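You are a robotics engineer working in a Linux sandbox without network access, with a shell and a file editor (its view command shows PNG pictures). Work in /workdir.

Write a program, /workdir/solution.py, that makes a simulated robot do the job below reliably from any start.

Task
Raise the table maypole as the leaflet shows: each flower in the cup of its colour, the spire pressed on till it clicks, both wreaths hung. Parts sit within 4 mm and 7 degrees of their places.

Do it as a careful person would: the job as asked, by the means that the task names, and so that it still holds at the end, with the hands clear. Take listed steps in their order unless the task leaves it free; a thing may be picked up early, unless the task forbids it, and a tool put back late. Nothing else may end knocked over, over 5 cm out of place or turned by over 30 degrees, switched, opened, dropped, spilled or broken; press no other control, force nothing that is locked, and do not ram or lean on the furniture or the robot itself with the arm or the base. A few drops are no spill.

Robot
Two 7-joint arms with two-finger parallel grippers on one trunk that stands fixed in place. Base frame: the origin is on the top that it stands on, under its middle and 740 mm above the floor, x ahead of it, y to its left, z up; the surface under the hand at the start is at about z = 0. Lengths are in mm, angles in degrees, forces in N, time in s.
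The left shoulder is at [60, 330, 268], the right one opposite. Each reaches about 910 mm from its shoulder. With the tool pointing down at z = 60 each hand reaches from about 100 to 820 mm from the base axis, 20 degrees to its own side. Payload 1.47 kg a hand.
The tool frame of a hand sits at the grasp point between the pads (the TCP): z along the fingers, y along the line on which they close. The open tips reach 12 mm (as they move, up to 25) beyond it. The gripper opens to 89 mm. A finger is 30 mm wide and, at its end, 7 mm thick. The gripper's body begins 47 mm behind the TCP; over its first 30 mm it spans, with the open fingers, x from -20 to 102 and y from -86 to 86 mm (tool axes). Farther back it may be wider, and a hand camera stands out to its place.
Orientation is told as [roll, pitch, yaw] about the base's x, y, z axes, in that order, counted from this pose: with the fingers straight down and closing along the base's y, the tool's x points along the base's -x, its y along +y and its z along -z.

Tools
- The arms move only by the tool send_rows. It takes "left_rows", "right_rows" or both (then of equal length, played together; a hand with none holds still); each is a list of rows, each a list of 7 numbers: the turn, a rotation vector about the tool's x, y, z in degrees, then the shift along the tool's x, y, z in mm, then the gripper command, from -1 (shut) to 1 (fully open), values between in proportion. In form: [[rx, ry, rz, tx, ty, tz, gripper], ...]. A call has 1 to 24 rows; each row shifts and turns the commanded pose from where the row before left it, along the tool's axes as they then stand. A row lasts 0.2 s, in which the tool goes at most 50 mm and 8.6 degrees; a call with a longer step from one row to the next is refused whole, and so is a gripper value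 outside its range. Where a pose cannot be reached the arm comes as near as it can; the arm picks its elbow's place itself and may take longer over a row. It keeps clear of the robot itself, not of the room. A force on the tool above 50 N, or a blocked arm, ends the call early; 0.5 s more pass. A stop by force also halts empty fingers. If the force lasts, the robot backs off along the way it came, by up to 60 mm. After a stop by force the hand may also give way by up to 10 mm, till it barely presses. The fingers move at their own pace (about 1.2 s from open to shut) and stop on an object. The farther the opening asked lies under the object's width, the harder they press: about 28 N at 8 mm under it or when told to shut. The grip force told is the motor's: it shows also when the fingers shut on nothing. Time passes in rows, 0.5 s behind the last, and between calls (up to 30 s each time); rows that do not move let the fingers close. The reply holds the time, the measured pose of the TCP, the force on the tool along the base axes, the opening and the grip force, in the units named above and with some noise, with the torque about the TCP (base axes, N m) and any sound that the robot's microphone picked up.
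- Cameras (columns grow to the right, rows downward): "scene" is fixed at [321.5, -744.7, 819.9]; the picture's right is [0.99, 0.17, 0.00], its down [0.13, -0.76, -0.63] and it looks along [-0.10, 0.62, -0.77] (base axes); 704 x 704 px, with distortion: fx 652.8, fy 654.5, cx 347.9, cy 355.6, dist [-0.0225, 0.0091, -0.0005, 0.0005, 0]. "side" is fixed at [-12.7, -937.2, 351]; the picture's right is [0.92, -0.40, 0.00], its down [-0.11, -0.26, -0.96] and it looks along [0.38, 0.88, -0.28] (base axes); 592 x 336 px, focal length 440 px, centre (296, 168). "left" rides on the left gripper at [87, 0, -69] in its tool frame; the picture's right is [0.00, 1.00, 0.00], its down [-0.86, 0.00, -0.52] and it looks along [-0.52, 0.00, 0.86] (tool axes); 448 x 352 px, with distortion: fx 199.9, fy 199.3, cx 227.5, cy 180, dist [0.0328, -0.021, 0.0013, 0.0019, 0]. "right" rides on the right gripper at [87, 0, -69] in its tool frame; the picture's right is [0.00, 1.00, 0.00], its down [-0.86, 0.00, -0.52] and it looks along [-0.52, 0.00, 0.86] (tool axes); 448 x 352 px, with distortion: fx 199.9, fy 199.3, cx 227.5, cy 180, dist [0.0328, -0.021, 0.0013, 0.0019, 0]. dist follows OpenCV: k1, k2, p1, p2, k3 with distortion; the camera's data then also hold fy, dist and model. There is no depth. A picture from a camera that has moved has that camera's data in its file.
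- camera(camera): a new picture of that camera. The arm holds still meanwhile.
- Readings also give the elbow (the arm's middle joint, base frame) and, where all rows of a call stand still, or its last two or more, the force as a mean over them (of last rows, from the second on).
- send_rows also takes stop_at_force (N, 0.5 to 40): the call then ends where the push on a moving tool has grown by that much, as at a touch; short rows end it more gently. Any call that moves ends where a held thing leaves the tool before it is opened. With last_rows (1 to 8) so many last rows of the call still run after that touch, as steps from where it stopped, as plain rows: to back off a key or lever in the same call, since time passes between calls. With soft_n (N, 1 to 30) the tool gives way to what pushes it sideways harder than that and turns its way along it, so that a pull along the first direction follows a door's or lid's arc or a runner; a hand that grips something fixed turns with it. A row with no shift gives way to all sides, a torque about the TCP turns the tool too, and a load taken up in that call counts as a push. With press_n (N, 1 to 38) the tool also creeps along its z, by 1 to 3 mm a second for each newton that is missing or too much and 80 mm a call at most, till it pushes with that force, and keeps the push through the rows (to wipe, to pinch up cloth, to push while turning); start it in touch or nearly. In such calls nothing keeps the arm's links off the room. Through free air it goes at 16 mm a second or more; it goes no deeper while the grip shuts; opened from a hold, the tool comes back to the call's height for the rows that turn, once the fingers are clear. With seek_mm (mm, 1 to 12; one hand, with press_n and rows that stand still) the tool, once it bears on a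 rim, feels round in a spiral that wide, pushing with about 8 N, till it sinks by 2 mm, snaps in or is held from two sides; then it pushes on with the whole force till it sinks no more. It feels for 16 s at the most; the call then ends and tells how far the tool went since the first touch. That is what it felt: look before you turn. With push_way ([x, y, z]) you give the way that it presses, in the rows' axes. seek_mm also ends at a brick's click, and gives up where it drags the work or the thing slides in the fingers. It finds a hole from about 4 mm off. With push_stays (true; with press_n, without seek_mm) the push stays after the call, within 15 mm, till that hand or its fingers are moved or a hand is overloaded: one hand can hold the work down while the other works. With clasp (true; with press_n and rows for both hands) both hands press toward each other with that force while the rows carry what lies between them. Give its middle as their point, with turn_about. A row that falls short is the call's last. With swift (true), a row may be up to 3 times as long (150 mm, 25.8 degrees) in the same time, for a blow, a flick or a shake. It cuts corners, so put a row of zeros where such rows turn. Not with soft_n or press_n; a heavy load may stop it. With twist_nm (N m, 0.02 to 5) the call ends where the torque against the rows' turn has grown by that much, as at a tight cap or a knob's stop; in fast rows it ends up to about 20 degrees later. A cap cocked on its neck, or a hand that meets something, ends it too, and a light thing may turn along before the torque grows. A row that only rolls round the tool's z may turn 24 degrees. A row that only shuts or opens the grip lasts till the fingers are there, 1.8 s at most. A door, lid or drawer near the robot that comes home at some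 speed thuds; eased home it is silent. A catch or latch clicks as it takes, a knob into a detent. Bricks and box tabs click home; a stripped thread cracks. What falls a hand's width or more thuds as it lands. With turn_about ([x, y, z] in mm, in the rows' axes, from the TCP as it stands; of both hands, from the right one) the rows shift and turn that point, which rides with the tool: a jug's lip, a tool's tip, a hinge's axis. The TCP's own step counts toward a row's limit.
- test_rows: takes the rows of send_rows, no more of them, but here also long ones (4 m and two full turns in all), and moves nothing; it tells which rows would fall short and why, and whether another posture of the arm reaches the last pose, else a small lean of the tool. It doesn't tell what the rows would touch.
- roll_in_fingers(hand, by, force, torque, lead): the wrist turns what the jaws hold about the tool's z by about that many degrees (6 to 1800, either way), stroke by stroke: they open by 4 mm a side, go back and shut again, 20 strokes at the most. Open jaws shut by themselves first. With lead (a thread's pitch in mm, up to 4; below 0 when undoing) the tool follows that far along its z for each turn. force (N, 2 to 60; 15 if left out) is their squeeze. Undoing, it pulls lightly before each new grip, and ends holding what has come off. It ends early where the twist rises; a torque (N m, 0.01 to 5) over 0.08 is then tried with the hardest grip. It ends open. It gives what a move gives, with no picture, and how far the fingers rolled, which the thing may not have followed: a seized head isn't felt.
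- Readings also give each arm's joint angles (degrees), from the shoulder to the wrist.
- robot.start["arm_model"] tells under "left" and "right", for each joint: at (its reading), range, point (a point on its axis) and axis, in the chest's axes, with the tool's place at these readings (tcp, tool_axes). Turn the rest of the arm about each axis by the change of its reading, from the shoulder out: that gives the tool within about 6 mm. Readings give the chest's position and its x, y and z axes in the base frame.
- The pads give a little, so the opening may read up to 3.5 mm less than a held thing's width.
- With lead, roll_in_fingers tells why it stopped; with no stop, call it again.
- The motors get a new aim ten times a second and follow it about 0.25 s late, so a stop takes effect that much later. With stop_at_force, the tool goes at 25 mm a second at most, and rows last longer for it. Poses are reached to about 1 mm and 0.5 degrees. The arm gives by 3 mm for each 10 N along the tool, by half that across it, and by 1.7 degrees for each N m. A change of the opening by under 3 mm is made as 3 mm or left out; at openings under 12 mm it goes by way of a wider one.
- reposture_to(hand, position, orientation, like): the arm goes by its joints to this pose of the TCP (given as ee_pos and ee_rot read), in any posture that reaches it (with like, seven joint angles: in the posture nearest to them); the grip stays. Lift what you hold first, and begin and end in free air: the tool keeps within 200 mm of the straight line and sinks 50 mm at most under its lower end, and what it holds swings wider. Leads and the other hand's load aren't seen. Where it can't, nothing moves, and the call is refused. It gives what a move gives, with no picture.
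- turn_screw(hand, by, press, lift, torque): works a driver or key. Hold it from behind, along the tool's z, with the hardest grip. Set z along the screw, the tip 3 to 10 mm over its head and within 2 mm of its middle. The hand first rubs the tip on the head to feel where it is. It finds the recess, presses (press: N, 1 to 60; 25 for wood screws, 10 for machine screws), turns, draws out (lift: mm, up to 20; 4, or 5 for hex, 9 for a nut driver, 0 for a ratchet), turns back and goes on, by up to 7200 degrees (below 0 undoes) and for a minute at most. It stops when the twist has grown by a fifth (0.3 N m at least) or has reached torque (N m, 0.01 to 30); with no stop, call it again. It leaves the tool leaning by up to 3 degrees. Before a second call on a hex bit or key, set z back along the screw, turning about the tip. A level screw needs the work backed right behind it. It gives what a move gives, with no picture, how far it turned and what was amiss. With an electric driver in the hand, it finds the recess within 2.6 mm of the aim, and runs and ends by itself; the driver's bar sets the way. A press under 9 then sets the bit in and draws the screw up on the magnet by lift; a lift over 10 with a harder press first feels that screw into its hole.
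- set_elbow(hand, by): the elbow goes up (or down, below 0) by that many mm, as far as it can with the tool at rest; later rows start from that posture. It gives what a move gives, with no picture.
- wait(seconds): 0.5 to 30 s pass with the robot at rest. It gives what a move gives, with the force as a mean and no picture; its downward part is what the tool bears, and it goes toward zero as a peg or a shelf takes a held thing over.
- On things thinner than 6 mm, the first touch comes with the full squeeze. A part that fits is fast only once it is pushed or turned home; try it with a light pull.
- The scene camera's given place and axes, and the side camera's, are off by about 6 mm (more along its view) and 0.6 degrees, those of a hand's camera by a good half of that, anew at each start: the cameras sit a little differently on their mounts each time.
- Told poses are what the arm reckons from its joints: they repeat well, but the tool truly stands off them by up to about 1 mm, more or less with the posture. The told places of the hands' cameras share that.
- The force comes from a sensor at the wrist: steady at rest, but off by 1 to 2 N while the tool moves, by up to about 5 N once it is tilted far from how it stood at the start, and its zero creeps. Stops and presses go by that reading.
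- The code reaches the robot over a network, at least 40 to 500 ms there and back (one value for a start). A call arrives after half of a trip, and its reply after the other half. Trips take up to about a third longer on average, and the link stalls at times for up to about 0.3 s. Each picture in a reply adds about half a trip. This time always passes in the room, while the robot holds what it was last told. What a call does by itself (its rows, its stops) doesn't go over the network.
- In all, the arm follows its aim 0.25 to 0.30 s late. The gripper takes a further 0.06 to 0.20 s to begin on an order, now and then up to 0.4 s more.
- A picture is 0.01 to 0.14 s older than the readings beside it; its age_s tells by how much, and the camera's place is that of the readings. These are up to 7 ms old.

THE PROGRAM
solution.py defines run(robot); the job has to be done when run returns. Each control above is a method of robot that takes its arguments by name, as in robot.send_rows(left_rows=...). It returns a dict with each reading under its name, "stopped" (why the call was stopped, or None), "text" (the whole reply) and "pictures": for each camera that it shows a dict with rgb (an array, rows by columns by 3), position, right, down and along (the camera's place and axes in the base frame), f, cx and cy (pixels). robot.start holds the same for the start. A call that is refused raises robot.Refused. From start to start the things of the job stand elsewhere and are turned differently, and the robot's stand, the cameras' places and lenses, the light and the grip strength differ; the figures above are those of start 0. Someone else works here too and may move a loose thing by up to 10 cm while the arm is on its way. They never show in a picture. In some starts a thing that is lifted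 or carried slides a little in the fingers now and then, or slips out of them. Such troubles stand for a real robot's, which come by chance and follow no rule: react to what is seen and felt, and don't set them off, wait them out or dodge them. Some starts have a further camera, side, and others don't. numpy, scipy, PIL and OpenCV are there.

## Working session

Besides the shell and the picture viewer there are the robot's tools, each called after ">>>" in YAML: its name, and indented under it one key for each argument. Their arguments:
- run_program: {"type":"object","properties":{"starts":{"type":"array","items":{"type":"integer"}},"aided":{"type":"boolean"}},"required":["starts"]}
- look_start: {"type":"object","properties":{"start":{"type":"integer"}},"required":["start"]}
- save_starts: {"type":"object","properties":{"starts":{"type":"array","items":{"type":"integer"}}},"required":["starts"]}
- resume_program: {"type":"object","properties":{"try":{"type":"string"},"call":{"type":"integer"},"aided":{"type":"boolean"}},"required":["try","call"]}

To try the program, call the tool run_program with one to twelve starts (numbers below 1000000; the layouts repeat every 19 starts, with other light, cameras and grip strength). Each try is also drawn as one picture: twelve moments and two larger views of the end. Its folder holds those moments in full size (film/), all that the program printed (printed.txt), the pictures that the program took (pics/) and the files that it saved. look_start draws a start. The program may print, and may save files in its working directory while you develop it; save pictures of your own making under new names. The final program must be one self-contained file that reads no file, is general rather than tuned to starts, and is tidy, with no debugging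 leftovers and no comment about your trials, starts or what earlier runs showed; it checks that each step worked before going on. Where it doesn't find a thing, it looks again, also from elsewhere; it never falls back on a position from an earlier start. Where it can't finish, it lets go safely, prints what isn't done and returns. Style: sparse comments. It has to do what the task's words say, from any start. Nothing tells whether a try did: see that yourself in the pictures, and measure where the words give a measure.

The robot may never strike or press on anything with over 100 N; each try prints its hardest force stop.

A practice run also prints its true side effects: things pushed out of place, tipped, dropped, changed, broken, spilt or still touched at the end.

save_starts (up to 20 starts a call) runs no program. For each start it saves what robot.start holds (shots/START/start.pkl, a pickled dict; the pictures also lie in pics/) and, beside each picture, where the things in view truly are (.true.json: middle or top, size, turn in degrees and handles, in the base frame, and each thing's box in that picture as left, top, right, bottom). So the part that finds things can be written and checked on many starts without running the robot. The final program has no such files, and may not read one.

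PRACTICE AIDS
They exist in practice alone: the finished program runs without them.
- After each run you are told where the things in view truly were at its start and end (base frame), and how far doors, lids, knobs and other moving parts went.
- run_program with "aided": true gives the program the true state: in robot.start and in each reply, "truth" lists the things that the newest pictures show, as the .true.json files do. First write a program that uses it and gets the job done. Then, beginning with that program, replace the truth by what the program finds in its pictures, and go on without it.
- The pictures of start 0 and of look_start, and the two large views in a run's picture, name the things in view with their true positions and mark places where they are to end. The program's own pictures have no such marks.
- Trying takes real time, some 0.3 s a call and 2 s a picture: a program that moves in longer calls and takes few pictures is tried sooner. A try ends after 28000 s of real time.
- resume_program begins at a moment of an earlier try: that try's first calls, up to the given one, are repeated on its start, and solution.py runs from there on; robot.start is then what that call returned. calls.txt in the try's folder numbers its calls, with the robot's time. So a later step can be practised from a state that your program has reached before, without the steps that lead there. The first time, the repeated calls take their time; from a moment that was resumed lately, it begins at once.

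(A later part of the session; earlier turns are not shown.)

View /workdir/v/a.png

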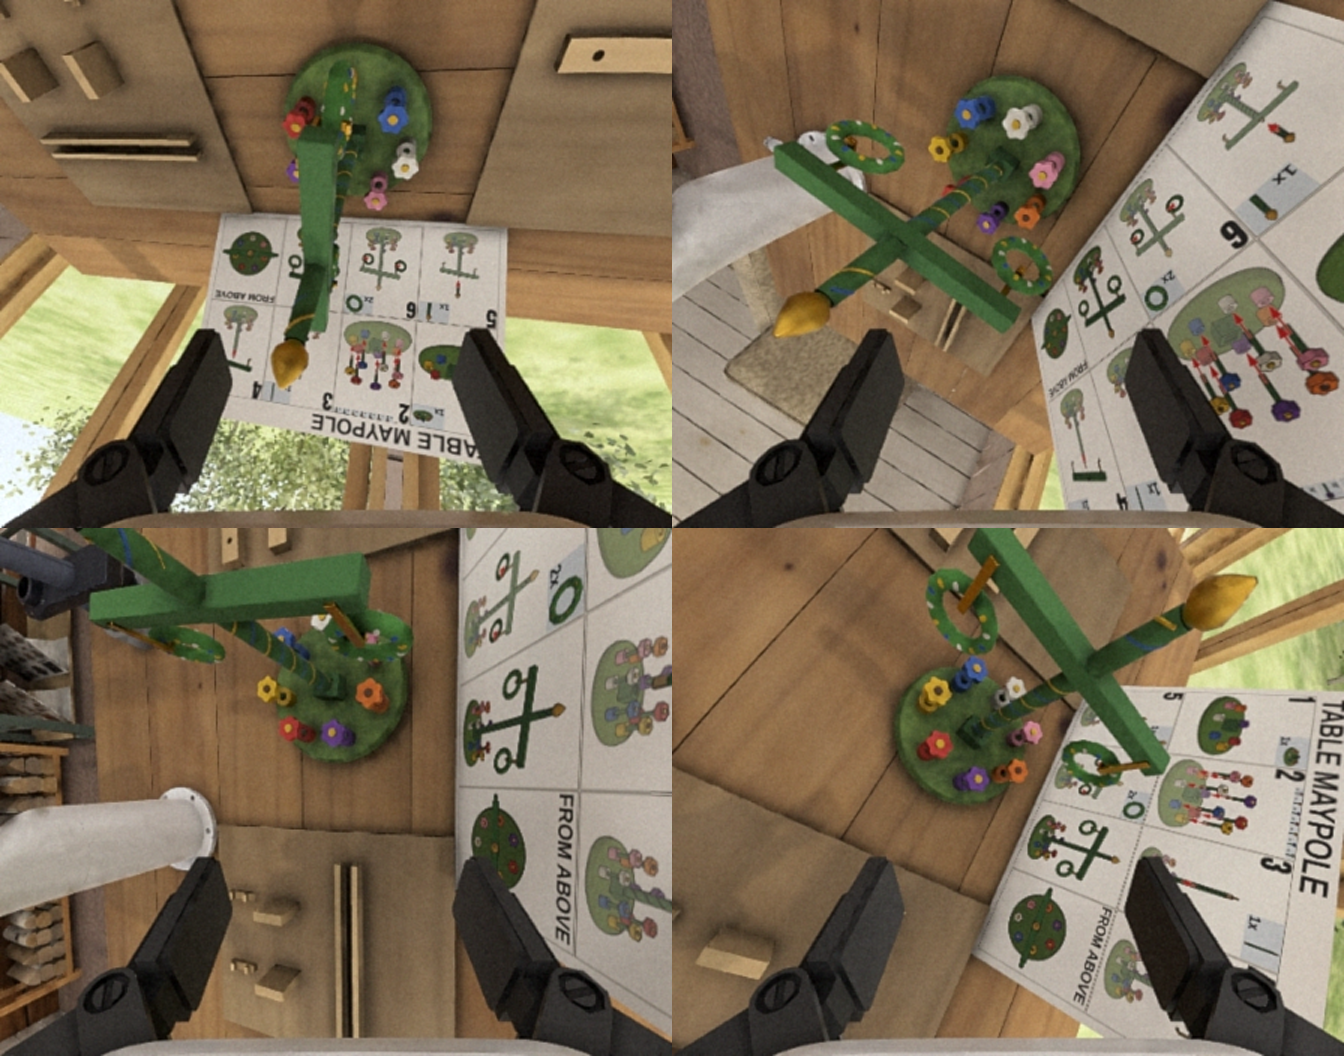

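View /workdir/runs/026_start107/film.png

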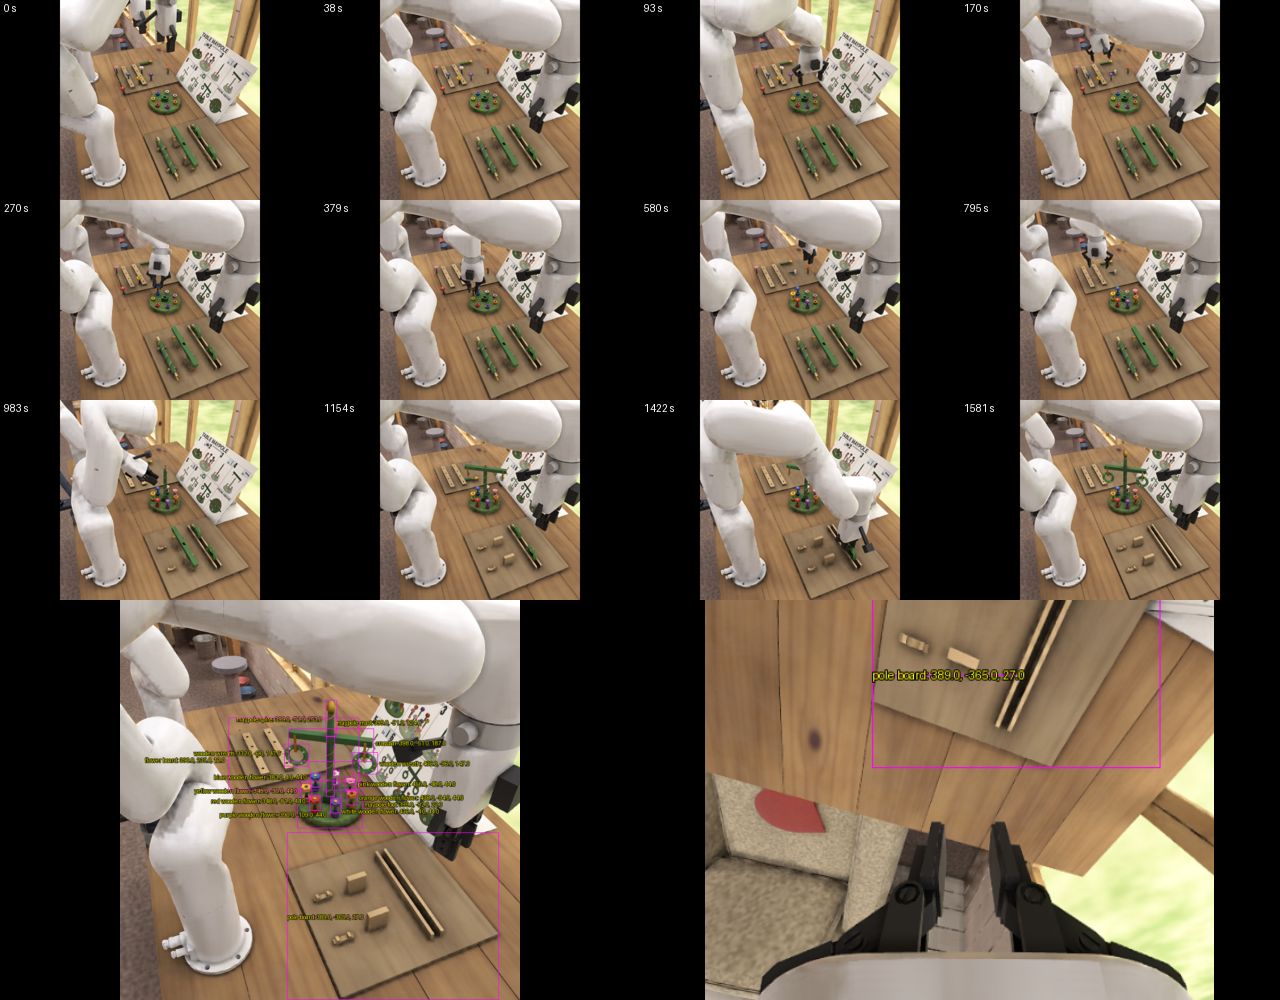

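>>> run_program:
  starts: [110,112,113,119,123,130,133,128]

```text
start 110: the program ran to its end; ended at 990 s after 761 calls; force stops 0; side effects: none; picture: runs/027_start110/film.png
truly, at the start (base frame, mm): maypole foot middle [400.0, -168.0, 22.0], turned 46.0 degrees; white wooden flower middle [488.0, 186.0, 32.0], turned -84.0 degrees; blue wooden flower middle [387.0, 97.0, 32.0], turned -55.0 degrees; yellow wooden flower middle [309.0, 32.0, 32.0], turned 29.0 degrees; red wooden flower middle [180.0, 55.0, 23.0], turned 169.0 degrees; purple wooden flower middle [417.0, 38.0, 32.0], turned -19.0 degrees; orange wooden flower middle [428.0, 246.0, 32.0], turned 128.0 degrees; pink wooden flower middle [80.0, 214.0, 23.0], turned 156.0 degrees; maypole mast middle [276.0, -468.0, 25.0], turned -180.0 degrees; crossbar middle [345.0, -465.0, 45.0], turned -90.0 degrees; wooden wreath middle [435.0, -410.0, 37.0], turned -90.0 degrees; wooden wreath middle [435.0, -520.0, 37.0], turned -90.0 degrees; maypole spire middle [470.0, 127.0, 19.0], turned 28.0 degrees; flower board middle [390.0, 135.0, 12.0], turned -90.0 degrees; maypole leaflet middle [646.0, -165.0, 133.0], turned -90.0 degrees; pole board middle [390.0, -465.0, 27.0], turned -90.0 degrees
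truly, at the end (base frame, mm): maypole foot middle [400.0, -168.0, 22.0], turned 46.0 degrees; white wooden flower middle [442.0, -208.0, 44.0], turned -135.0 degrees; blue wooden flower middle [457.0, -161.0, 44.0], turned -75.0 degrees; yellow wooden flower middle [430.0, -119.0, 44.0], turned 106.0 degrees; red wooden flower middle [381.0, -113.0, 44.0], turned 166.0 degrees; purple wooden flower middle [345.0, -149.0, 44.0], turned -14.0 degrees; orange wooden flower middle [351.0, -200.0, 44.0], turned 166.0 degrees; pink wooden flower middle [395.0, -226.0, 44.0], turned 44.0 degrees; maypole mast middle [401.0, -168.0, 124.0], turned -134.0 degrees; crossbar middle [401.0, -169.0, 187.0], turned 46.0 degrees; wooden wreath middle [343.0, -226.0, 147.0], turned -134.0 degrees; wooden wreath middle [456.0, -110.0, 147.0], turned -135.0 degrees; maypole spire middle [401.0, -168.0, 253.0], turned 71.0 degrees; pole board middle [385.0, -464.0, 27.0], turned -90.0 degrees
truly, parts that move: left sixth garden window turns from 0 (shut) to 70 (open) degrees: 0 at the start, 0 to 0 on the way, 0 at the end; right fifth garden window turns from 0 (shut) to 70 (open) degrees: 0 at the start, 0 to 0 on the way, 0 at the end; cake box left back ear turns from 90 (shut) to 0 (open) degrees: 0 at the start, 0 to 0 on the way, 0 at the end; cake box left side turns from 90 (shut) to 0 (open) degrees: 0 at the start, 0 to 0 on the way, 0 at the end
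The maypole stands.

start 112: the program ran to its end; ended at 1102 s after 814 calls; force stops 0; side effects: none; picture: runs/027_start112/film.png
truly, at the start (base frame, mm): maypole foot middle [262.0, -61.0, 22.0], turned -117.0 degrees; white wooden flower middle [248.0, 375.0, 32.0], turned 19.0 degrees; blue wooden flower middle [210.0, 227.0, 32.0], turned -41.0 degrees; yellow wooden flower middle [297.0, 227.0, 32.0], turned 34.0 degrees; red wooden flower middle [170.0, 352.0, 32.0], turned 77.0 degrees; purple wooden flower middle [308.0, 159.0, 32.0], turned 150.0 degrees; orange wooden flower middle [313.0, 312.0, 32.0], turned 50.0 degrees; pink wooden flower middle [115.0, 188.0, 23.0], turned 89.0 degrees; maypole mast middle [188.0, -361.0, 25.0], turned -180.0 degrees; crossbar middle [257.0, -358.0, 45.0], turned -90.0 degrees; wooden wreath middle [347.0, -303.0, 37.0], turned -90.0 degrees; wooden wreath middle [347.0, -413.0, 37.0], turned -90.0 degrees; maypole spire middle [448.0, 181.0, 18.0], turned -102.0 degrees; maypole leaflet middle [558.0, -57.0, 133.0], turned -90.0 degrees; flower board middle [300.0, 242.0, 12.0], turned -90.0 degrees; left sixth garden window middle [780.0, -269.0, 229.0], turned to 0.0 degrees (shut 0.0, open 70.0)
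truly, at the end (base frame, mm): maypole foot middle [262.0, -61.0, 22.0], turned -117.0 degrees; white wooden flower middle [211.0, -35.0, 44.0], turned 3.0 degrees; blue wooden flower middle [209.0, -85.0, 44.0], turned -118.0 degrees; yellow wooden flower middle [248.0, -117.0, 44.0], turned 3.0 degrees; red wooden flower middle [297.0, -107.0, 44.0], turned 63.0 degrees; purple wooden flower middle [320.0, -63.0, 44.0], turned 123.0 degrees; orange wooden flower middle [300.0, -16.0, 44.0], turned 63.0 degrees; pink wooden flower middle [251.0, -4.0, 44.0], turned 123.0 degrees; maypole mast middle [263.0, -61.0, 124.0], turned -118.0 degrees; crossbar middle [263.0, -60.0, 187.0], turned -118.0 degrees; wooden wreath middle [300.0, 9.0, 147.0], turned -118.0 degrees; wooden wreath middle [227.0, -133.0, 147.0], turned -117.0 degrees; maypole spire middle [263.0, -61.0, 253.0], turned 11.0 degrees; pole board middle [302.0, -358.0, 27.0], turned -90.0 degrees; flower board middle [300.0, 242.0, 12.0], turned -90.0 degrees; right fifth garden window middle [780.0, 318.0, 229.0], turned to 0.0 degrees (shut 0.0, open 70.0)
truly, parts that move: left sixth garden window turns from 0 (shut) to 70 (open) degrees: 0 at the start, 0 to 0 on the way, 0 at the end; right fifth garden window turns from 0 (shut) to 70 (open) degrees: 0 at the start, 0 to 0 on the way, 0 at the end; cake box left side turns from 90 (shut) to 0 (open) degrees: 0 at the start, 0 to 0 on the way, 0 at the end; cake box left back ear turns from 90 (shut) to 0 (open) degrees: 0 at the start, 0 to 0 on the way, 0 at the end
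the fingers could not get to the spire
The maypole stands.

start 113: the program ran to its end; ended at 1132 s after 761 calls; force stops 0; side effects: none; picture: runs/027_start113/film.png
truly, at the start (base frame, mm): maypole foot middle [374.0, -174.0, 22.0], turned -41.0 degrees; white wooden flower middle [387.0, 152.0, 32.0], turned 34.0 degrees; blue wooden flower middle [305.0, 79.0, 32.0], turned -171.0 degrees; yellow wooden flower middle [383.0, 60.0, 32.0], turned 46.0 degrees; red wooden flower middle [130.0, 34.0, 23.0], turned -108.0 degrees; purple wooden flower middle [304.0, 15.0, 32.0], turned -168.0 degrees; orange wooden flower middle [475.0, 75.0, 32.0], turned 120.0 degrees; pink wooden flower middle [233.0, 170.0, 32.0], turned 38.0 degrees; maypole mast middle [290.0, -473.0, 25.0], turned -179.0 degrees; crossbar middle [359.0, -469.0, 45.0], turned -89.0 degrees; wooden wreath middle [448.0, -412.0, 37.0], turned -89.0 degrees; wooden wreath middle [450.0, -522.0, 37.0], turned -89.0 degrees; maypole spire middle [510.0, 161.0, 19.0], turned 61.0 degrees; flower board middle [392.0, 132.0, 12.0], turned -89.0 degrees; maypole leaflet middle [654.0, -163.0, 133.0], turned -89.0 degrees; pole board middle [404.0, -468.0, 27.0], turned -89.0 degrees
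truly, at the end (base frame, mm): maypole foot middle [374.0, -174.0, 22.0], turned -41.0 degrees; white wooden flower middle [336.0, -217.0, 44.0], turned -42.0 degrees; blue wooden flower middle [384.0, -231.0, 44.0], turned 79.0 degrees; yellow wooden flower middle [425.0, -201.0, 44.0], turned 79.0 degrees; red wooden flower middle [427.0, -151.0, 44.0], turned -41.0 degrees; purple wooden flower middle [390.0, -118.0, 44.0], turned -162.0 degrees; orange wooden flower middle [340.0, -127.0, 44.0], turned 79.0 degrees; pink wooden flower middle [317.0, -171.0, 44.0], turned 78.0 degrees; maypole mast middle [375.0, -174.0, 124.0], turned -41.0 degrees; crossbar middle [375.0, -174.0, 187.0], turned -42.0 degrees; wooden wreath middle [315.0, -120.0, 147.0], turned -42.0 degrees; wooden wreath middle [433.0, -227.0, 147.0], turned -42.0 degrees; maypole spire middle [375.0, -174.0, 253.0], turned 85.0 degrees; pole board middle [404.0, -468.0, 27.0], turned -89.0 degrees
truly, parts that move: left sixth garden window turns from 0 (shut) to 70 (open) degrees: 0 at the start, 0 to 0 on the way, 0 at the end; cake box left back ear turns from 90 (shut) to 0 (open) degrees: 0 at the start, 0 to 0 on the way, 0 at the end; cake box left side turns from 90 (shut) to 0 (open) degrees: 0 at the start, 0 to 0 on the way, 0 at the end; cake box front wall turns from 90 (shut) to 0 (open) degrees: -0 at the start, -0 to -0 on the way, -0 at the end; cake box inner wall turns from 90 (shut) to 0 (open) degrees: -0 at the start, -0 to -0 on the way, -0 at the end; right fifth garden window turns from 0 (shut) to 70 (open) degrees: 0 at the start, 0 to 0 on the way, 0 at the end
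the purple flower slipped from the fingers
The maypole stands.

start 119: the program ran to its end; ended at 1032 s after 773 calls; force stops 0; side effects: none; picture: runs/027_start119/film.png
truly, at the start (base frame, mm): maypole foot middle [303.0, -106.0, 22.0], turned 109.0 degrees; white wooden flower middle [388.0, 353.0, 10.0], turned -2.0 degrees; blue wooden flower middle [379.0, 83.0, 32.0], turned 134.0 degrees; yellow wooden flower middle [331.0, 69.0, 32.0], turned 94.0 degrees; red wooden flower middle [203.0, 168.0, 9.0], turned -65.0 degrees; purple wooden flower middle [376.0, 133.0, 32.0], turned -101.0 degrees; orange wooden flower middle [460.0, 279.0, 32.0], turned -45.0 degrees; pink wooden flower middle [219.0, 258.0, 23.0], turned -95.0 degrees; maypole mast middle [276.0, -418.0, 25.0], turned -180.0 degrees; crossbar middle [345.0, -415.0, 45.0], turned -90.0 degrees; wooden wreath middle [435.0, -360.0, 37.0], turned -90.0 degrees; wooden wreath middle [435.0, -470.0, 37.0], turned -90.0 degrees; maypole spire middle [405.0, 211.0, 19.0], turned 149.0 degrees; flower board middle [390.0, 185.0, 12.0], turned -90.0 degrees; maypole leaflet middle [646.0, -115.0, 133.0], turned -90.0 degrees; pole board middle [390.0, -415.0, 27.0], turned -90.0 degrees
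truly, at the end (base frame, mm): maypole foot middle [303.0, -106.0, 22.0], turned 109.0 degrees; white wooden flower middle [358.0, -87.0, 44.0], turned -71.0 degrees; blue wooden flower middle [321.0, -51.0, 44.0], turned 169.0 degrees; yellow wooden flower middle [272.0, -57.0, 44.0], turned 49.0 degrees; red wooden flower middle [245.0, -100.0, 44.0], turned -71.0 degrees; purple wooden flower middle [262.0, -147.0, 44.0], turned -131.0 degrees; orange wooden flower middle [309.0, -164.0, 44.0], turned -131.0 degrees; pink wooden flower middle [351.0, -137.0, 44.0], turned -11.0 degrees; maypole mast middle [303.0, -106.0, 124.0], turned 109.0 degrees; crossbar middle [304.0, -106.0, 187.0], turned 109.0 degrees; wooden wreath middle [331.0, -182.0, 147.0], turned -73.0 degrees; wooden wreath middle [277.0, -31.0, 147.0], turned -70.0 degrees; maypole spire middle [303.0, -106.0, 253.0], turned 70.0 degrees; pole board middle [390.0, -415.0, 27.0], turned -90.0 degrees; flower board middle [390.0, 185.0, 12.0], turned -90.0 degrees
truly, parts that move: right fifth garden window turns from 0 (shut) to 70 (open) degrees: 0 at the start, 0 to 0 on the way, 0 at the end; cake box left back ear turns from 90 (shut) to 0 (open) degrees: 0 at the start, 0 to 0 on the way, 0 at the end; cake box left lid wing turns from 90 (shut) to 0 (open) degrees: 0 at the start, 0 to 0 on the way, 0 at the end
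The maypole stands.

start 123: the program ran to its end; ended at 952 s after 715 calls; force stops 0; side effects: none; picture: runs/027_start123/film.png
truly, at the start (base frame, mm): maypole foot middle [338.0, -62.0, 22.0], turned -92.0 degrees; white wooden flower middle [501.0, 303.0, 32.0], turned -79.0 degrees; blue wooden flower middle [411.0, 168.0, 32.0], turned -38.0 degrees; yellow wooden flower middle [403.0, 112.0, 32.0], turned -157.0 degrees; red wooden flower middle [272.0, 376.0, 32.0], turned 14.0 degrees; purple wooden flower middle [308.0, 209.0, 32.0], turned 170.0 degrees; orange wooden flower middle [490.0, 189.0, 32.0], turned -112.0 degrees; pink wooden flower middle [189.0, 249.0, 23.0], turned 141.0 degrees; maypole mast middle [276.0, -368.0, 25.0], turned -180.0 degrees; crossbar middle [345.0, -365.0, 45.0], turned -90.0 degrees; wooden wreath middle [435.0, -310.0, 37.0], turned -90.0 degrees; wooden wreath middle [435.0, -420.0, 37.0], turned -90.0 degrees; maypole spire middle [410.0, 388.0, 15.0], turned 88.0 degrees; flower board middle [390.0, 235.0, 12.0], turned -90.0 degrees; maypole leaflet middle [646.0, -65.0, 133.0], turned -90.0 degrees; pole board middle [390.0, -365.0, 27.0], turned -90.0 degrees
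truly, at the end (base frame, mm): maypole foot middle [338.0, -62.0, 22.0], turned -92.0 degrees; white wooden flower middle [280.0, -60.0, 44.0], turned -152.0 degrees; blue wooden flower middle [301.0, -106.0, 44.0], turned -33.0 degrees; yellow wooden flower middle [349.0, -119.0, 44.0], turned 148.0 degrees; red wooden flower middle [390.0, -89.0, 44.0], turned 28.0 degrees; purple wooden flower middle [391.0, -38.0, 44.0], turned 85.0 degrees; orange wooden flower middle [353.0, -6.0, 44.0], turned -152.0 degrees; pink wooden flower middle [303.0, -16.0, 44.0], turned 148.0 degrees; maypole mast middle [338.0, -62.0, 124.0], turned 88.0 degrees; crossbar middle [338.0, -62.0, 187.0], turned -92.0 degrees; wooden wreath middle [341.0, 18.0, 147.0], turned -93.0 degrees; wooden wreath middle [335.0, -142.0, 147.0], turned -92.0 degrees; maypole spire middle [338.0, -62.0, 253.0], turned 171.0 degrees; pole board middle [390.0, -365.0, 27.0], turned -90.0 degrees; flower board middle [390.0, 235.0, 12.0], turned -90.0 degrees
truly, parts that move: right fifth garden window turns from 0 (shut) to 70 (open) degrees: 0 at the start, 0 to 0 on the way, 0 at the end; cake box left front ear turns from 90 (shut) to 0 (open) degrees: -0 at the start, -0 to -0 on the way, -0 at the end; cake box left side turns from 90 (shut) to 0 (open) degrees: 0 at the start, 0 to 0 on the way, 0 at the end
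The maypole stands.

start 130: the program ran to its end; ended at 1791 s after 1137 calls; force stops 0; side effects: none; picture: runs/027_start130/film.png
truly, at the start (base frame, mm): maypole foot middle [271.0, -32.0, 22.0], turned -167.0 degrees; white wooden flower middle [358.0, 394.0, 32.0], turned -50.0 degrees; blue wooden flower middle [283.0, 191.0, 32.0], turned -45.0 degrees; yellow wooden flower middle [367.0, 190.0, 32.0], turned -158.0 degrees; red wooden flower middle [257.0, 409.0, 32.0], turned 150.0 degrees; purple wooden flower middle [356.0, 291.0, 32.0], turned 118.0 degrees; orange wooden flower middle [412.0, 304.0, 32.0], turned -144.0 degrees; maypole mast middle [226.0, -318.0, 25.0], turned -180.0 degrees; crossbar middle [295.0, -315.0, 45.0], turned -90.0 degrees; wooden wreath middle [385.0, -260.0, 37.0], turned -90.0 degrees; wooden wreath middle [385.0, -370.0, 37.0], turned -90.0 degrees; maypole spire middle [471.0, 249.0, 19.0], turned 31.0 degrees; maypole leaflet middle [596.0, -15.0, 133.0], turned -90.0 degrees; flower board middle [340.0, 285.0, 12.0], turned -90.0 degrees; pole board middle [340.0, -315.0, 27.0], turned -90.0 degrees; cake box left side middle [302.0, 13.0, -138.0], turned to 0.0 degrees (shut 90.0, open 0.0)
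truly, at the end (base frame, mm): maypole foot middle [271.0, -32.0, 22.0], turned -167.0 degrees; white wooden flower middle [258.0, 24.0, 44.0], turned -107.0 degrees; blue wooden flower middle [219.0, -7.0, 44.0], turned -47.0 degrees; yellow wooden flower middle [219.0, -58.0, 44.0], turned 132.0 degrees; red wooden flower middle [258.0, -89.0, 44.0], turned 73.0 degrees; purple wooden flower middle [307.0, -78.0, 44.0], turned 73.0 degrees; orange wooden flower middle [329.0, -32.0, 44.0], turned 132.0 degrees; pink wooden flower middle [307.0, 13.0, 44.0], turned 73.0 degrees; maypole mast middle [271.0, -32.0, 124.0], turned -167.0 degrees; crossbar middle [271.0, -33.0, 187.0], turned -167.0 degrees; wooden wreath middle [350.0, -13.0, 147.0], turned 12.0 degrees; wooden wreath middle [193.0, -51.0, 147.0], turned 14.0 degrees; maypole spire middle [271.0, -32.0, 253.0], turned 2.0 degrees; pole board middle [340.0, -315.0, 27.0], turned -90.0 degrees; flower board middle [340.0, 285.0, 12.0], turned -90.0 degrees
truly, parts that move: cake box left side turns from 90 (shut) to 0 (open) degrees: 0 at the start, 0 to 0 on the way, 0 at the end; left sixth garden window turns from 0 (shut) to 70 (open) degrees: 0 at the start, 0 to 0 on the way, 0 at the end; right fifth garden window turns from 0 (shut) to 70 (open) degrees: 0 at the start, 0 to 0 on the way, 0 at the end; cake box front wall turns from 90 (shut) to 0 (open) degrees: -0 at the start, -0 to -0 on the way, -0 at the end
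no way to take the pink flower
the left arm fell short
no way to take the pink flower
no way to take the pink flower
The maypole stands.

start 133: the program ran to its end; ended at 966 s after 697 calls; force stops 0; side effects: none; picture: runs/027_start133/film.png
truly, at the start (base frame, mm): maypole foot middle [313.0, -76.0, 22.0], turned 79.0 degrees; white wooden flower middle [472.0, 136.0, 32.0], turned 175.0 degrees; blue wooden flower middle [259.0, 147.0, 32.0], turned -122.0 degrees; yellow wooden flower middle [322.0, 152.0, 32.0], turned -62.0 degrees; red wooden flower middle [211.0, 353.0, 9.0], turned 8.0 degrees; purple wooden flower middle [368.0, 129.0, 32.0], turned -93.0 degrees; orange wooden flower middle [477.0, 211.0, 32.0], turned 131.0 degrees; pink wooden flower middle [200.0, 85.0, 32.0], turned 28.0 degrees; maypole mast middle [226.0, -418.0, 25.0], turned -180.0 degrees; crossbar middle [295.0, -415.0, 45.0], turned -90.0 degrees; wooden wreath middle [385.0, -360.0, 37.0], turned -90.0 degrees; wooden wreath middle [385.0, -470.0, 37.0], turned -90.0 degrees; maypole spire middle [332.0, 312.0, 18.0], turned 94.0 degrees; maypole leaflet middle [596.0, -115.0, 133.0], turned -90.0 degrees; flower board middle [340.0, 185.0, 12.0], turned -90.0 degrees; pole board middle [340.0, -415.0, 27.0], turned -90.0 degrees
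truly, at the end (base frame, mm): maypole foot middle [313.0, -76.0, 22.0], turned 79.0 degrees; white wooden flower middle [370.0, -87.0, 44.0], turned 139.0 degrees; blue wooden flower middle [358.0, -38.0, 44.0], turned -41.0 degrees; yellow wooden flower middle [311.0, -18.0, 44.0], turned -101.0 degrees; red wooden flower middle [267.0, -41.0, 44.0], turned -102.0 degrees; purple wooden flower middle [258.0, -91.0, 44.0], turned -42.0 degrees; orange wooden flower middle [289.0, -129.0, 44.0], turned 79.0 degrees; pink wooden flower middle [340.0, -128.0, 44.0], turned 79.0 degrees; maypole mast middle [313.0, -75.0, 124.0], turned -101.0 degrees; crossbar middle [313.0, -76.0, 187.0], turned 79.0 degrees; wooden wreath middle [297.0, -154.0, 147.0], turned -101.0 degrees; wooden wreath middle [329.0, 4.0, 147.0], turned -102.0 degrees; maypole spire middle [313.0, -75.0, 253.0], turned 62.0 degrees; pole board middle [340.0, -415.0, 27.0], turned -90.0 degrees; flower board middle [340.0, 184.0, 12.0], turned -90.0 degrees
truly, parts that move: left sixth garden window turns from 0 (shut) to 70 (open) degrees: 0 at the start, 0 to 0 on the way, 0 at the end; right fifth garden window turns from 0 (shut) to 70 (open) degrees: 0 at the start, 0 to 0 on the way, 0 at the end; cake box left front ear turns from 90 (shut) to 0 (open) degrees: -0 at the start, -0 to -0 on the way, -0 at the end
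the left arm fell short
The maypole stands.

start 128: the program ran to its end; ended at 1221 s after 909 calls; force stops 0; side effects: none; picture: runs/027_start128/film.png
truly, at the start (base frame, mm): maypole foot middle [321.0, -64.0, 22.0], turned -121.0 degrees; white wooden flower middle [405.0, 309.0, 32.0], turned 15.0 degrees; blue wooden flower middle [393.0, 163.0, 32.0], turned 139.0 degrees; yellow wooden flower middle [297.0, 218.0, 32.0], turned 26.0 degrees; red wooden flower middle [260.0, 284.0, 32.0], turned -23.0 degrees; purple wooden flower middle [292.0, 108.0, 32.0], turned -19.0 degrees; orange wooden flower middle [537.0, 236.0, 32.0], turned 144.0 degrees; pink wooden flower middle [219.0, 389.0, 23.0], turned 139.0 degrees; maypole mast middle [276.0, -368.0, 25.0], turned -180.0 degrees; crossbar middle [345.0, -365.0, 45.0], turned -90.0 degrees; wooden wreath middle [435.0, -310.0, 37.0], turned -90.0 degrees; wooden wreath middle [435.0, -420.0, 37.0], turned -90.0 degrees; maypole spire middle [469.0, 289.0, 19.0], turned 39.0 degrees; maypole leaflet middle [646.0, -65.0, 133.0], turned -90.0 degrees; flower board middle [390.0, 235.0, 12.0], turned -90.0 degrees; pole board middle [390.0, -365.0, 27.0], turned -90.0 degrees
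truly, at the end (base frame, mm): maypole foot middle [321.0, -64.0, 22.0], turned -121.0 degrees; white wooden flower middle [271.0, -34.0, 44.0], turned -62.0 degrees; blue wooden flower middle [266.0, -84.0, 44.0], turned 118.0 degrees; yellow wooden flower middle [303.0, -119.0, 44.0], turned 60.0 degrees; red wooden flower middle [353.0, -113.0, 44.0], turned 0.0 degrees; purple wooden flower middle [378.0, -70.0, 44.0], turned -1.0 degrees; orange wooden flower middle [362.0, -22.0, 44.0], turned 179.0 degrees; pink wooden flower middle [314.0, -7.0, 44.0], turned 119.0 degrees; maypole mast middle [321.0, -65.0, 124.0], turned -121.0 degrees; crossbar middle [321.0, -64.0, 187.0], turned -121.0 degrees; wooden wreath middle [362.0, 5.0, 147.0], turned -121.0 degrees; wooden wreath middle [281.0, -135.0, 147.0], turned -120.0 degrees; maypole spire middle [321.0, -65.0, 253.0], turned 40.0 degrees; pole board middle [386.0, -365.0, 27.0], turned -91.0 degrees; flower board middle [390.0, 235.0, 12.0], turned -90.0 degrees
truly, parts that move: right fifth garden window turns from 0 (shut) to 70 (open) degrees: 0 at the start, 0 to 0 on the way, 0 at the end; cake box left back ear turns from 90 (shut) to 0 (open) degrees: 0 at the start, 0 to 0 on the way, 0 at the end; cake box left side turns from 90 (shut) to 0 (open) degrees: 0 at the start, 0 to 0 on the way, 0 at the end; left sixth garden window turns from 0 (shut) to 70 (open) degrees: 0 at the start, 0 to 0 on the way, 0 at the end
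The maypole stands.
```

```bash
cd /workdir
cat > /tmp/chk.py <<'E'
import numpy as np
# foot; 7 flowers; mast; crossbar; 2 wreaths; spire  (x, y, yaw); heights were 44/124/187/147/253 in every try
D={
115:"319 -155 172;327 -98 -68;280 -113 -69;261 -160 52;287 -203 -69;337 -211 112;374 -177 51;nan nan nan;319 -156 172;319 -155 172;398 -166 -9;241 -144 -8;319 -155 0",
116:"290 -124 -68;236 -147 172;274 -180 172;324 -172 -67;348 -128 -8;329 -82 172;281 -67 113;239 -96 -7;290 -124 112;290 -125 -68;260 -52 -66;322 -199 -69;290 -124 0",
118:"278 -9 -119;227 19 61;224 -31 -120;262 -65 1;312 -56 -119;335 -12 -59;317 34 -120;268 48 61;278 -9 -119;278 -10 -119;317 59 -119;239 -80 -119;278 -9 0",
101:"391 -67 172;399 -10 172;351 -24 -8;333 -72 -68;359 -115 172;408 -123 -8;445 -88 -8;441 -37 172;390 -68 -8;390 -68 172;469 -80 -8;312 -59 -8;390 -68 0",
102:"365 -73 57;413 -105 177;420 -55 117;384 -19 -63;335 -23 116;307 -66 116;323 -113 57;370 -131 -123;364 -74 -123;365 -74 57;320 -141 -122;407 -6 -124;364 -74 0",
103:"359 -167 139;397 -123 140;348 -110 -101;308 -140 140;306 -190 79;344 -223 79;394 -214 -101;417 -169 -41;359 -167 138;359 -167 140;420 -217 -40;298 -116 -40;359 -167 0",
105:"412 -136 -73;357 -152 -13;391 -189 -134;441 -186 -14;469 -145 -74;455 -97 -74;409 -78 47;364 -103 -74;413 -136 107;413 -136 -73;389 -59 -74;436 -212 -73;413 -136 0",
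107:"399 -52 145;432 -4 -95;383 4 -96;345 -30 -95;348 -81 84;390 -109 86;438 -94 -35;456 -48 84;399 -51 -35;398 -51 145;466 -96 -36;332 -6 -34;399 -51 0",
110:"400 -168 46;442 -208 -135;457 -161 -75;430 -119 106;381 -113 166;345 -149 -14;351 -200 166;395 -226 44;401 -168 -134;401 -169 46;343 -226 -134;456 -110 -135;401 -168 0",
112:"262 -61 -117;211 -35 3;209 -85 -118;248 -117 3;297 -107 63;320 -63 123;300 -16 63;251 -4 123;263 -61 -118;263 -60 -118;300 9 -118;227 -133 -117;263 -61 0",
113:"374 -174 -41;336 -217 -42;384 -231 79;425 -201 79;427 -151 -41;390 -118 -162;340 -127 79;317 -171 78;375 -174 -41;375 -174 -42;315 -120 -42;433 -227 -42;375 -174 0",
119:"303 -106 109;358 -87 -71;321 -51 169;272 -57 49;245 -100 -71;262 -147 -131;309 -164 -131;351 -137 -11;303 -106 109;304 -106 109;331 -182 -73;277 -31 -70;303 -106 0",
123:"338 -62 -92;280 -60 -152;301 -106 -33;349 -119 148;390 -89 28;391 -38 85;353 -6 -152;303 -16 148;338 -62 88;338 -62 -92;341 18 -93;335 -142 -92;338 -62 0",
130:"271 -32 -167;258 24 -107;219 -7 -47;219 -58 132;258 -89 73;307 -78 73;329 -32 132;307 13 73;271 -32 -167;271 -33 -167;350 -13 12;193 -51 14;271 -32 0",
133:"313 -76 79;370 -87 139;358 -38 -41;311 -18 -101;267 -41 -102;258 -91 -42;289 -129 79;340 -128 79;313 -75 -101;313 -76 79;297 -154 -101;329 4 -102;313 -75 0",
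128:"321 -64 -121;271 -34 -62;266 -84 118;303 -119 60;353 -113 0;378 -70 -1;362 -22 179;314 -7 119;321 -65 -121;321 -64 -121;362 5 -121;281 -135 -120;321 -65 0"}
for s,t in D.items():
    A=np.array([r.split() for r in t.split(';')],float); z=(A[:,0]+1j*A[:,1]-(A[0,0]+1j*A[0,1]))*np.exp(-1j*np.radians(A[0,2])); y=A[:,2]-A[0,2]
    fl=abs(z[1:8]-58*np.exp(1j*np.radians(np.arange(7)*360/7-90))); w=abs(z[10:12]-80*np.sign(z[10:12].real))
    m=lambda a,p: np.nanmax(abs((a+p/2)%p-p/2))
    print(s,'mm: flowers %.1f pole %.1f wreaths %.1f | deg: flowers %.0f others %.0f'%(np.nanmax(fl),abs(z[[8,9,12]]).max(),w.max(),m(y[1:8],60),m(y[8:12],180)))
E
python /tmp/chk.py; cmp solution.py runs/027_start130/solution.py && echo "solution.py is the tested file"; grep -nE "open\(|pickle|truth|FAULT" solution.py | wc -l
```

```text
115 mm: flowers 1.6 pole 1.0 wreaths 1.2 | deg: flowers 1 others 1
116 mm: flowers 1.3 pole 1.0 wreaths 2.2 | deg: flowers 1 others 2
118 mm: flowers 1.0 pole 1.0 wreaths 2.0 | deg: flowers 1 others 0
101 mm: flowers 1.0 pole 1.4 wreaths 3.1 | deg: flowers 0 others 0
102 mm: flowers 1.1 pole 1.4 wreaths 1.7 | deg: flowers 1 others 1
103 mm: flowers 0.8 pole 0.0 wreaths 2.6 | deg: flowers 1 others 1
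105 mm: flowers 1.2 pole 1.0 wreaths 0.8 | deg: flowers 1 others 1
107 mm: flowers 1.0 pole 1.4 wreaths 2.4 | deg: flowers 1 others 1
110 mm: flowers 1.3 pole 1.4 wreaths 1.5 | deg: flowers 2 others 1
112 mm: flowers 1.0 pole 1.4 wreaths 2.1 | deg: flowers 1 others 1
113 mm: flowers 1.1 pole 1.0 wreaths 2.0 | deg: flowers 1 others 1
119 mm: flowers 1.5 pole 1.0 wreaths 2.0 | deg: flowers 0 others 2
123 mm: flowers 0.7 pole 0.0 wreaths 0.2 | deg: flowers 3 others 1
130 mm: flowers 0.8 pole 1.0 wreaths 1.5 | deg: flowers 1 others 1
133 mm: flowers 1.1 pole 1.0 wreaths 1.6 | deg: flowers 1 others 1
128 mm: flowers 1.0 pole 1.0 wreaths 2.7 | deg: flowers 1 others 1
solution.py is the tested file
0
```

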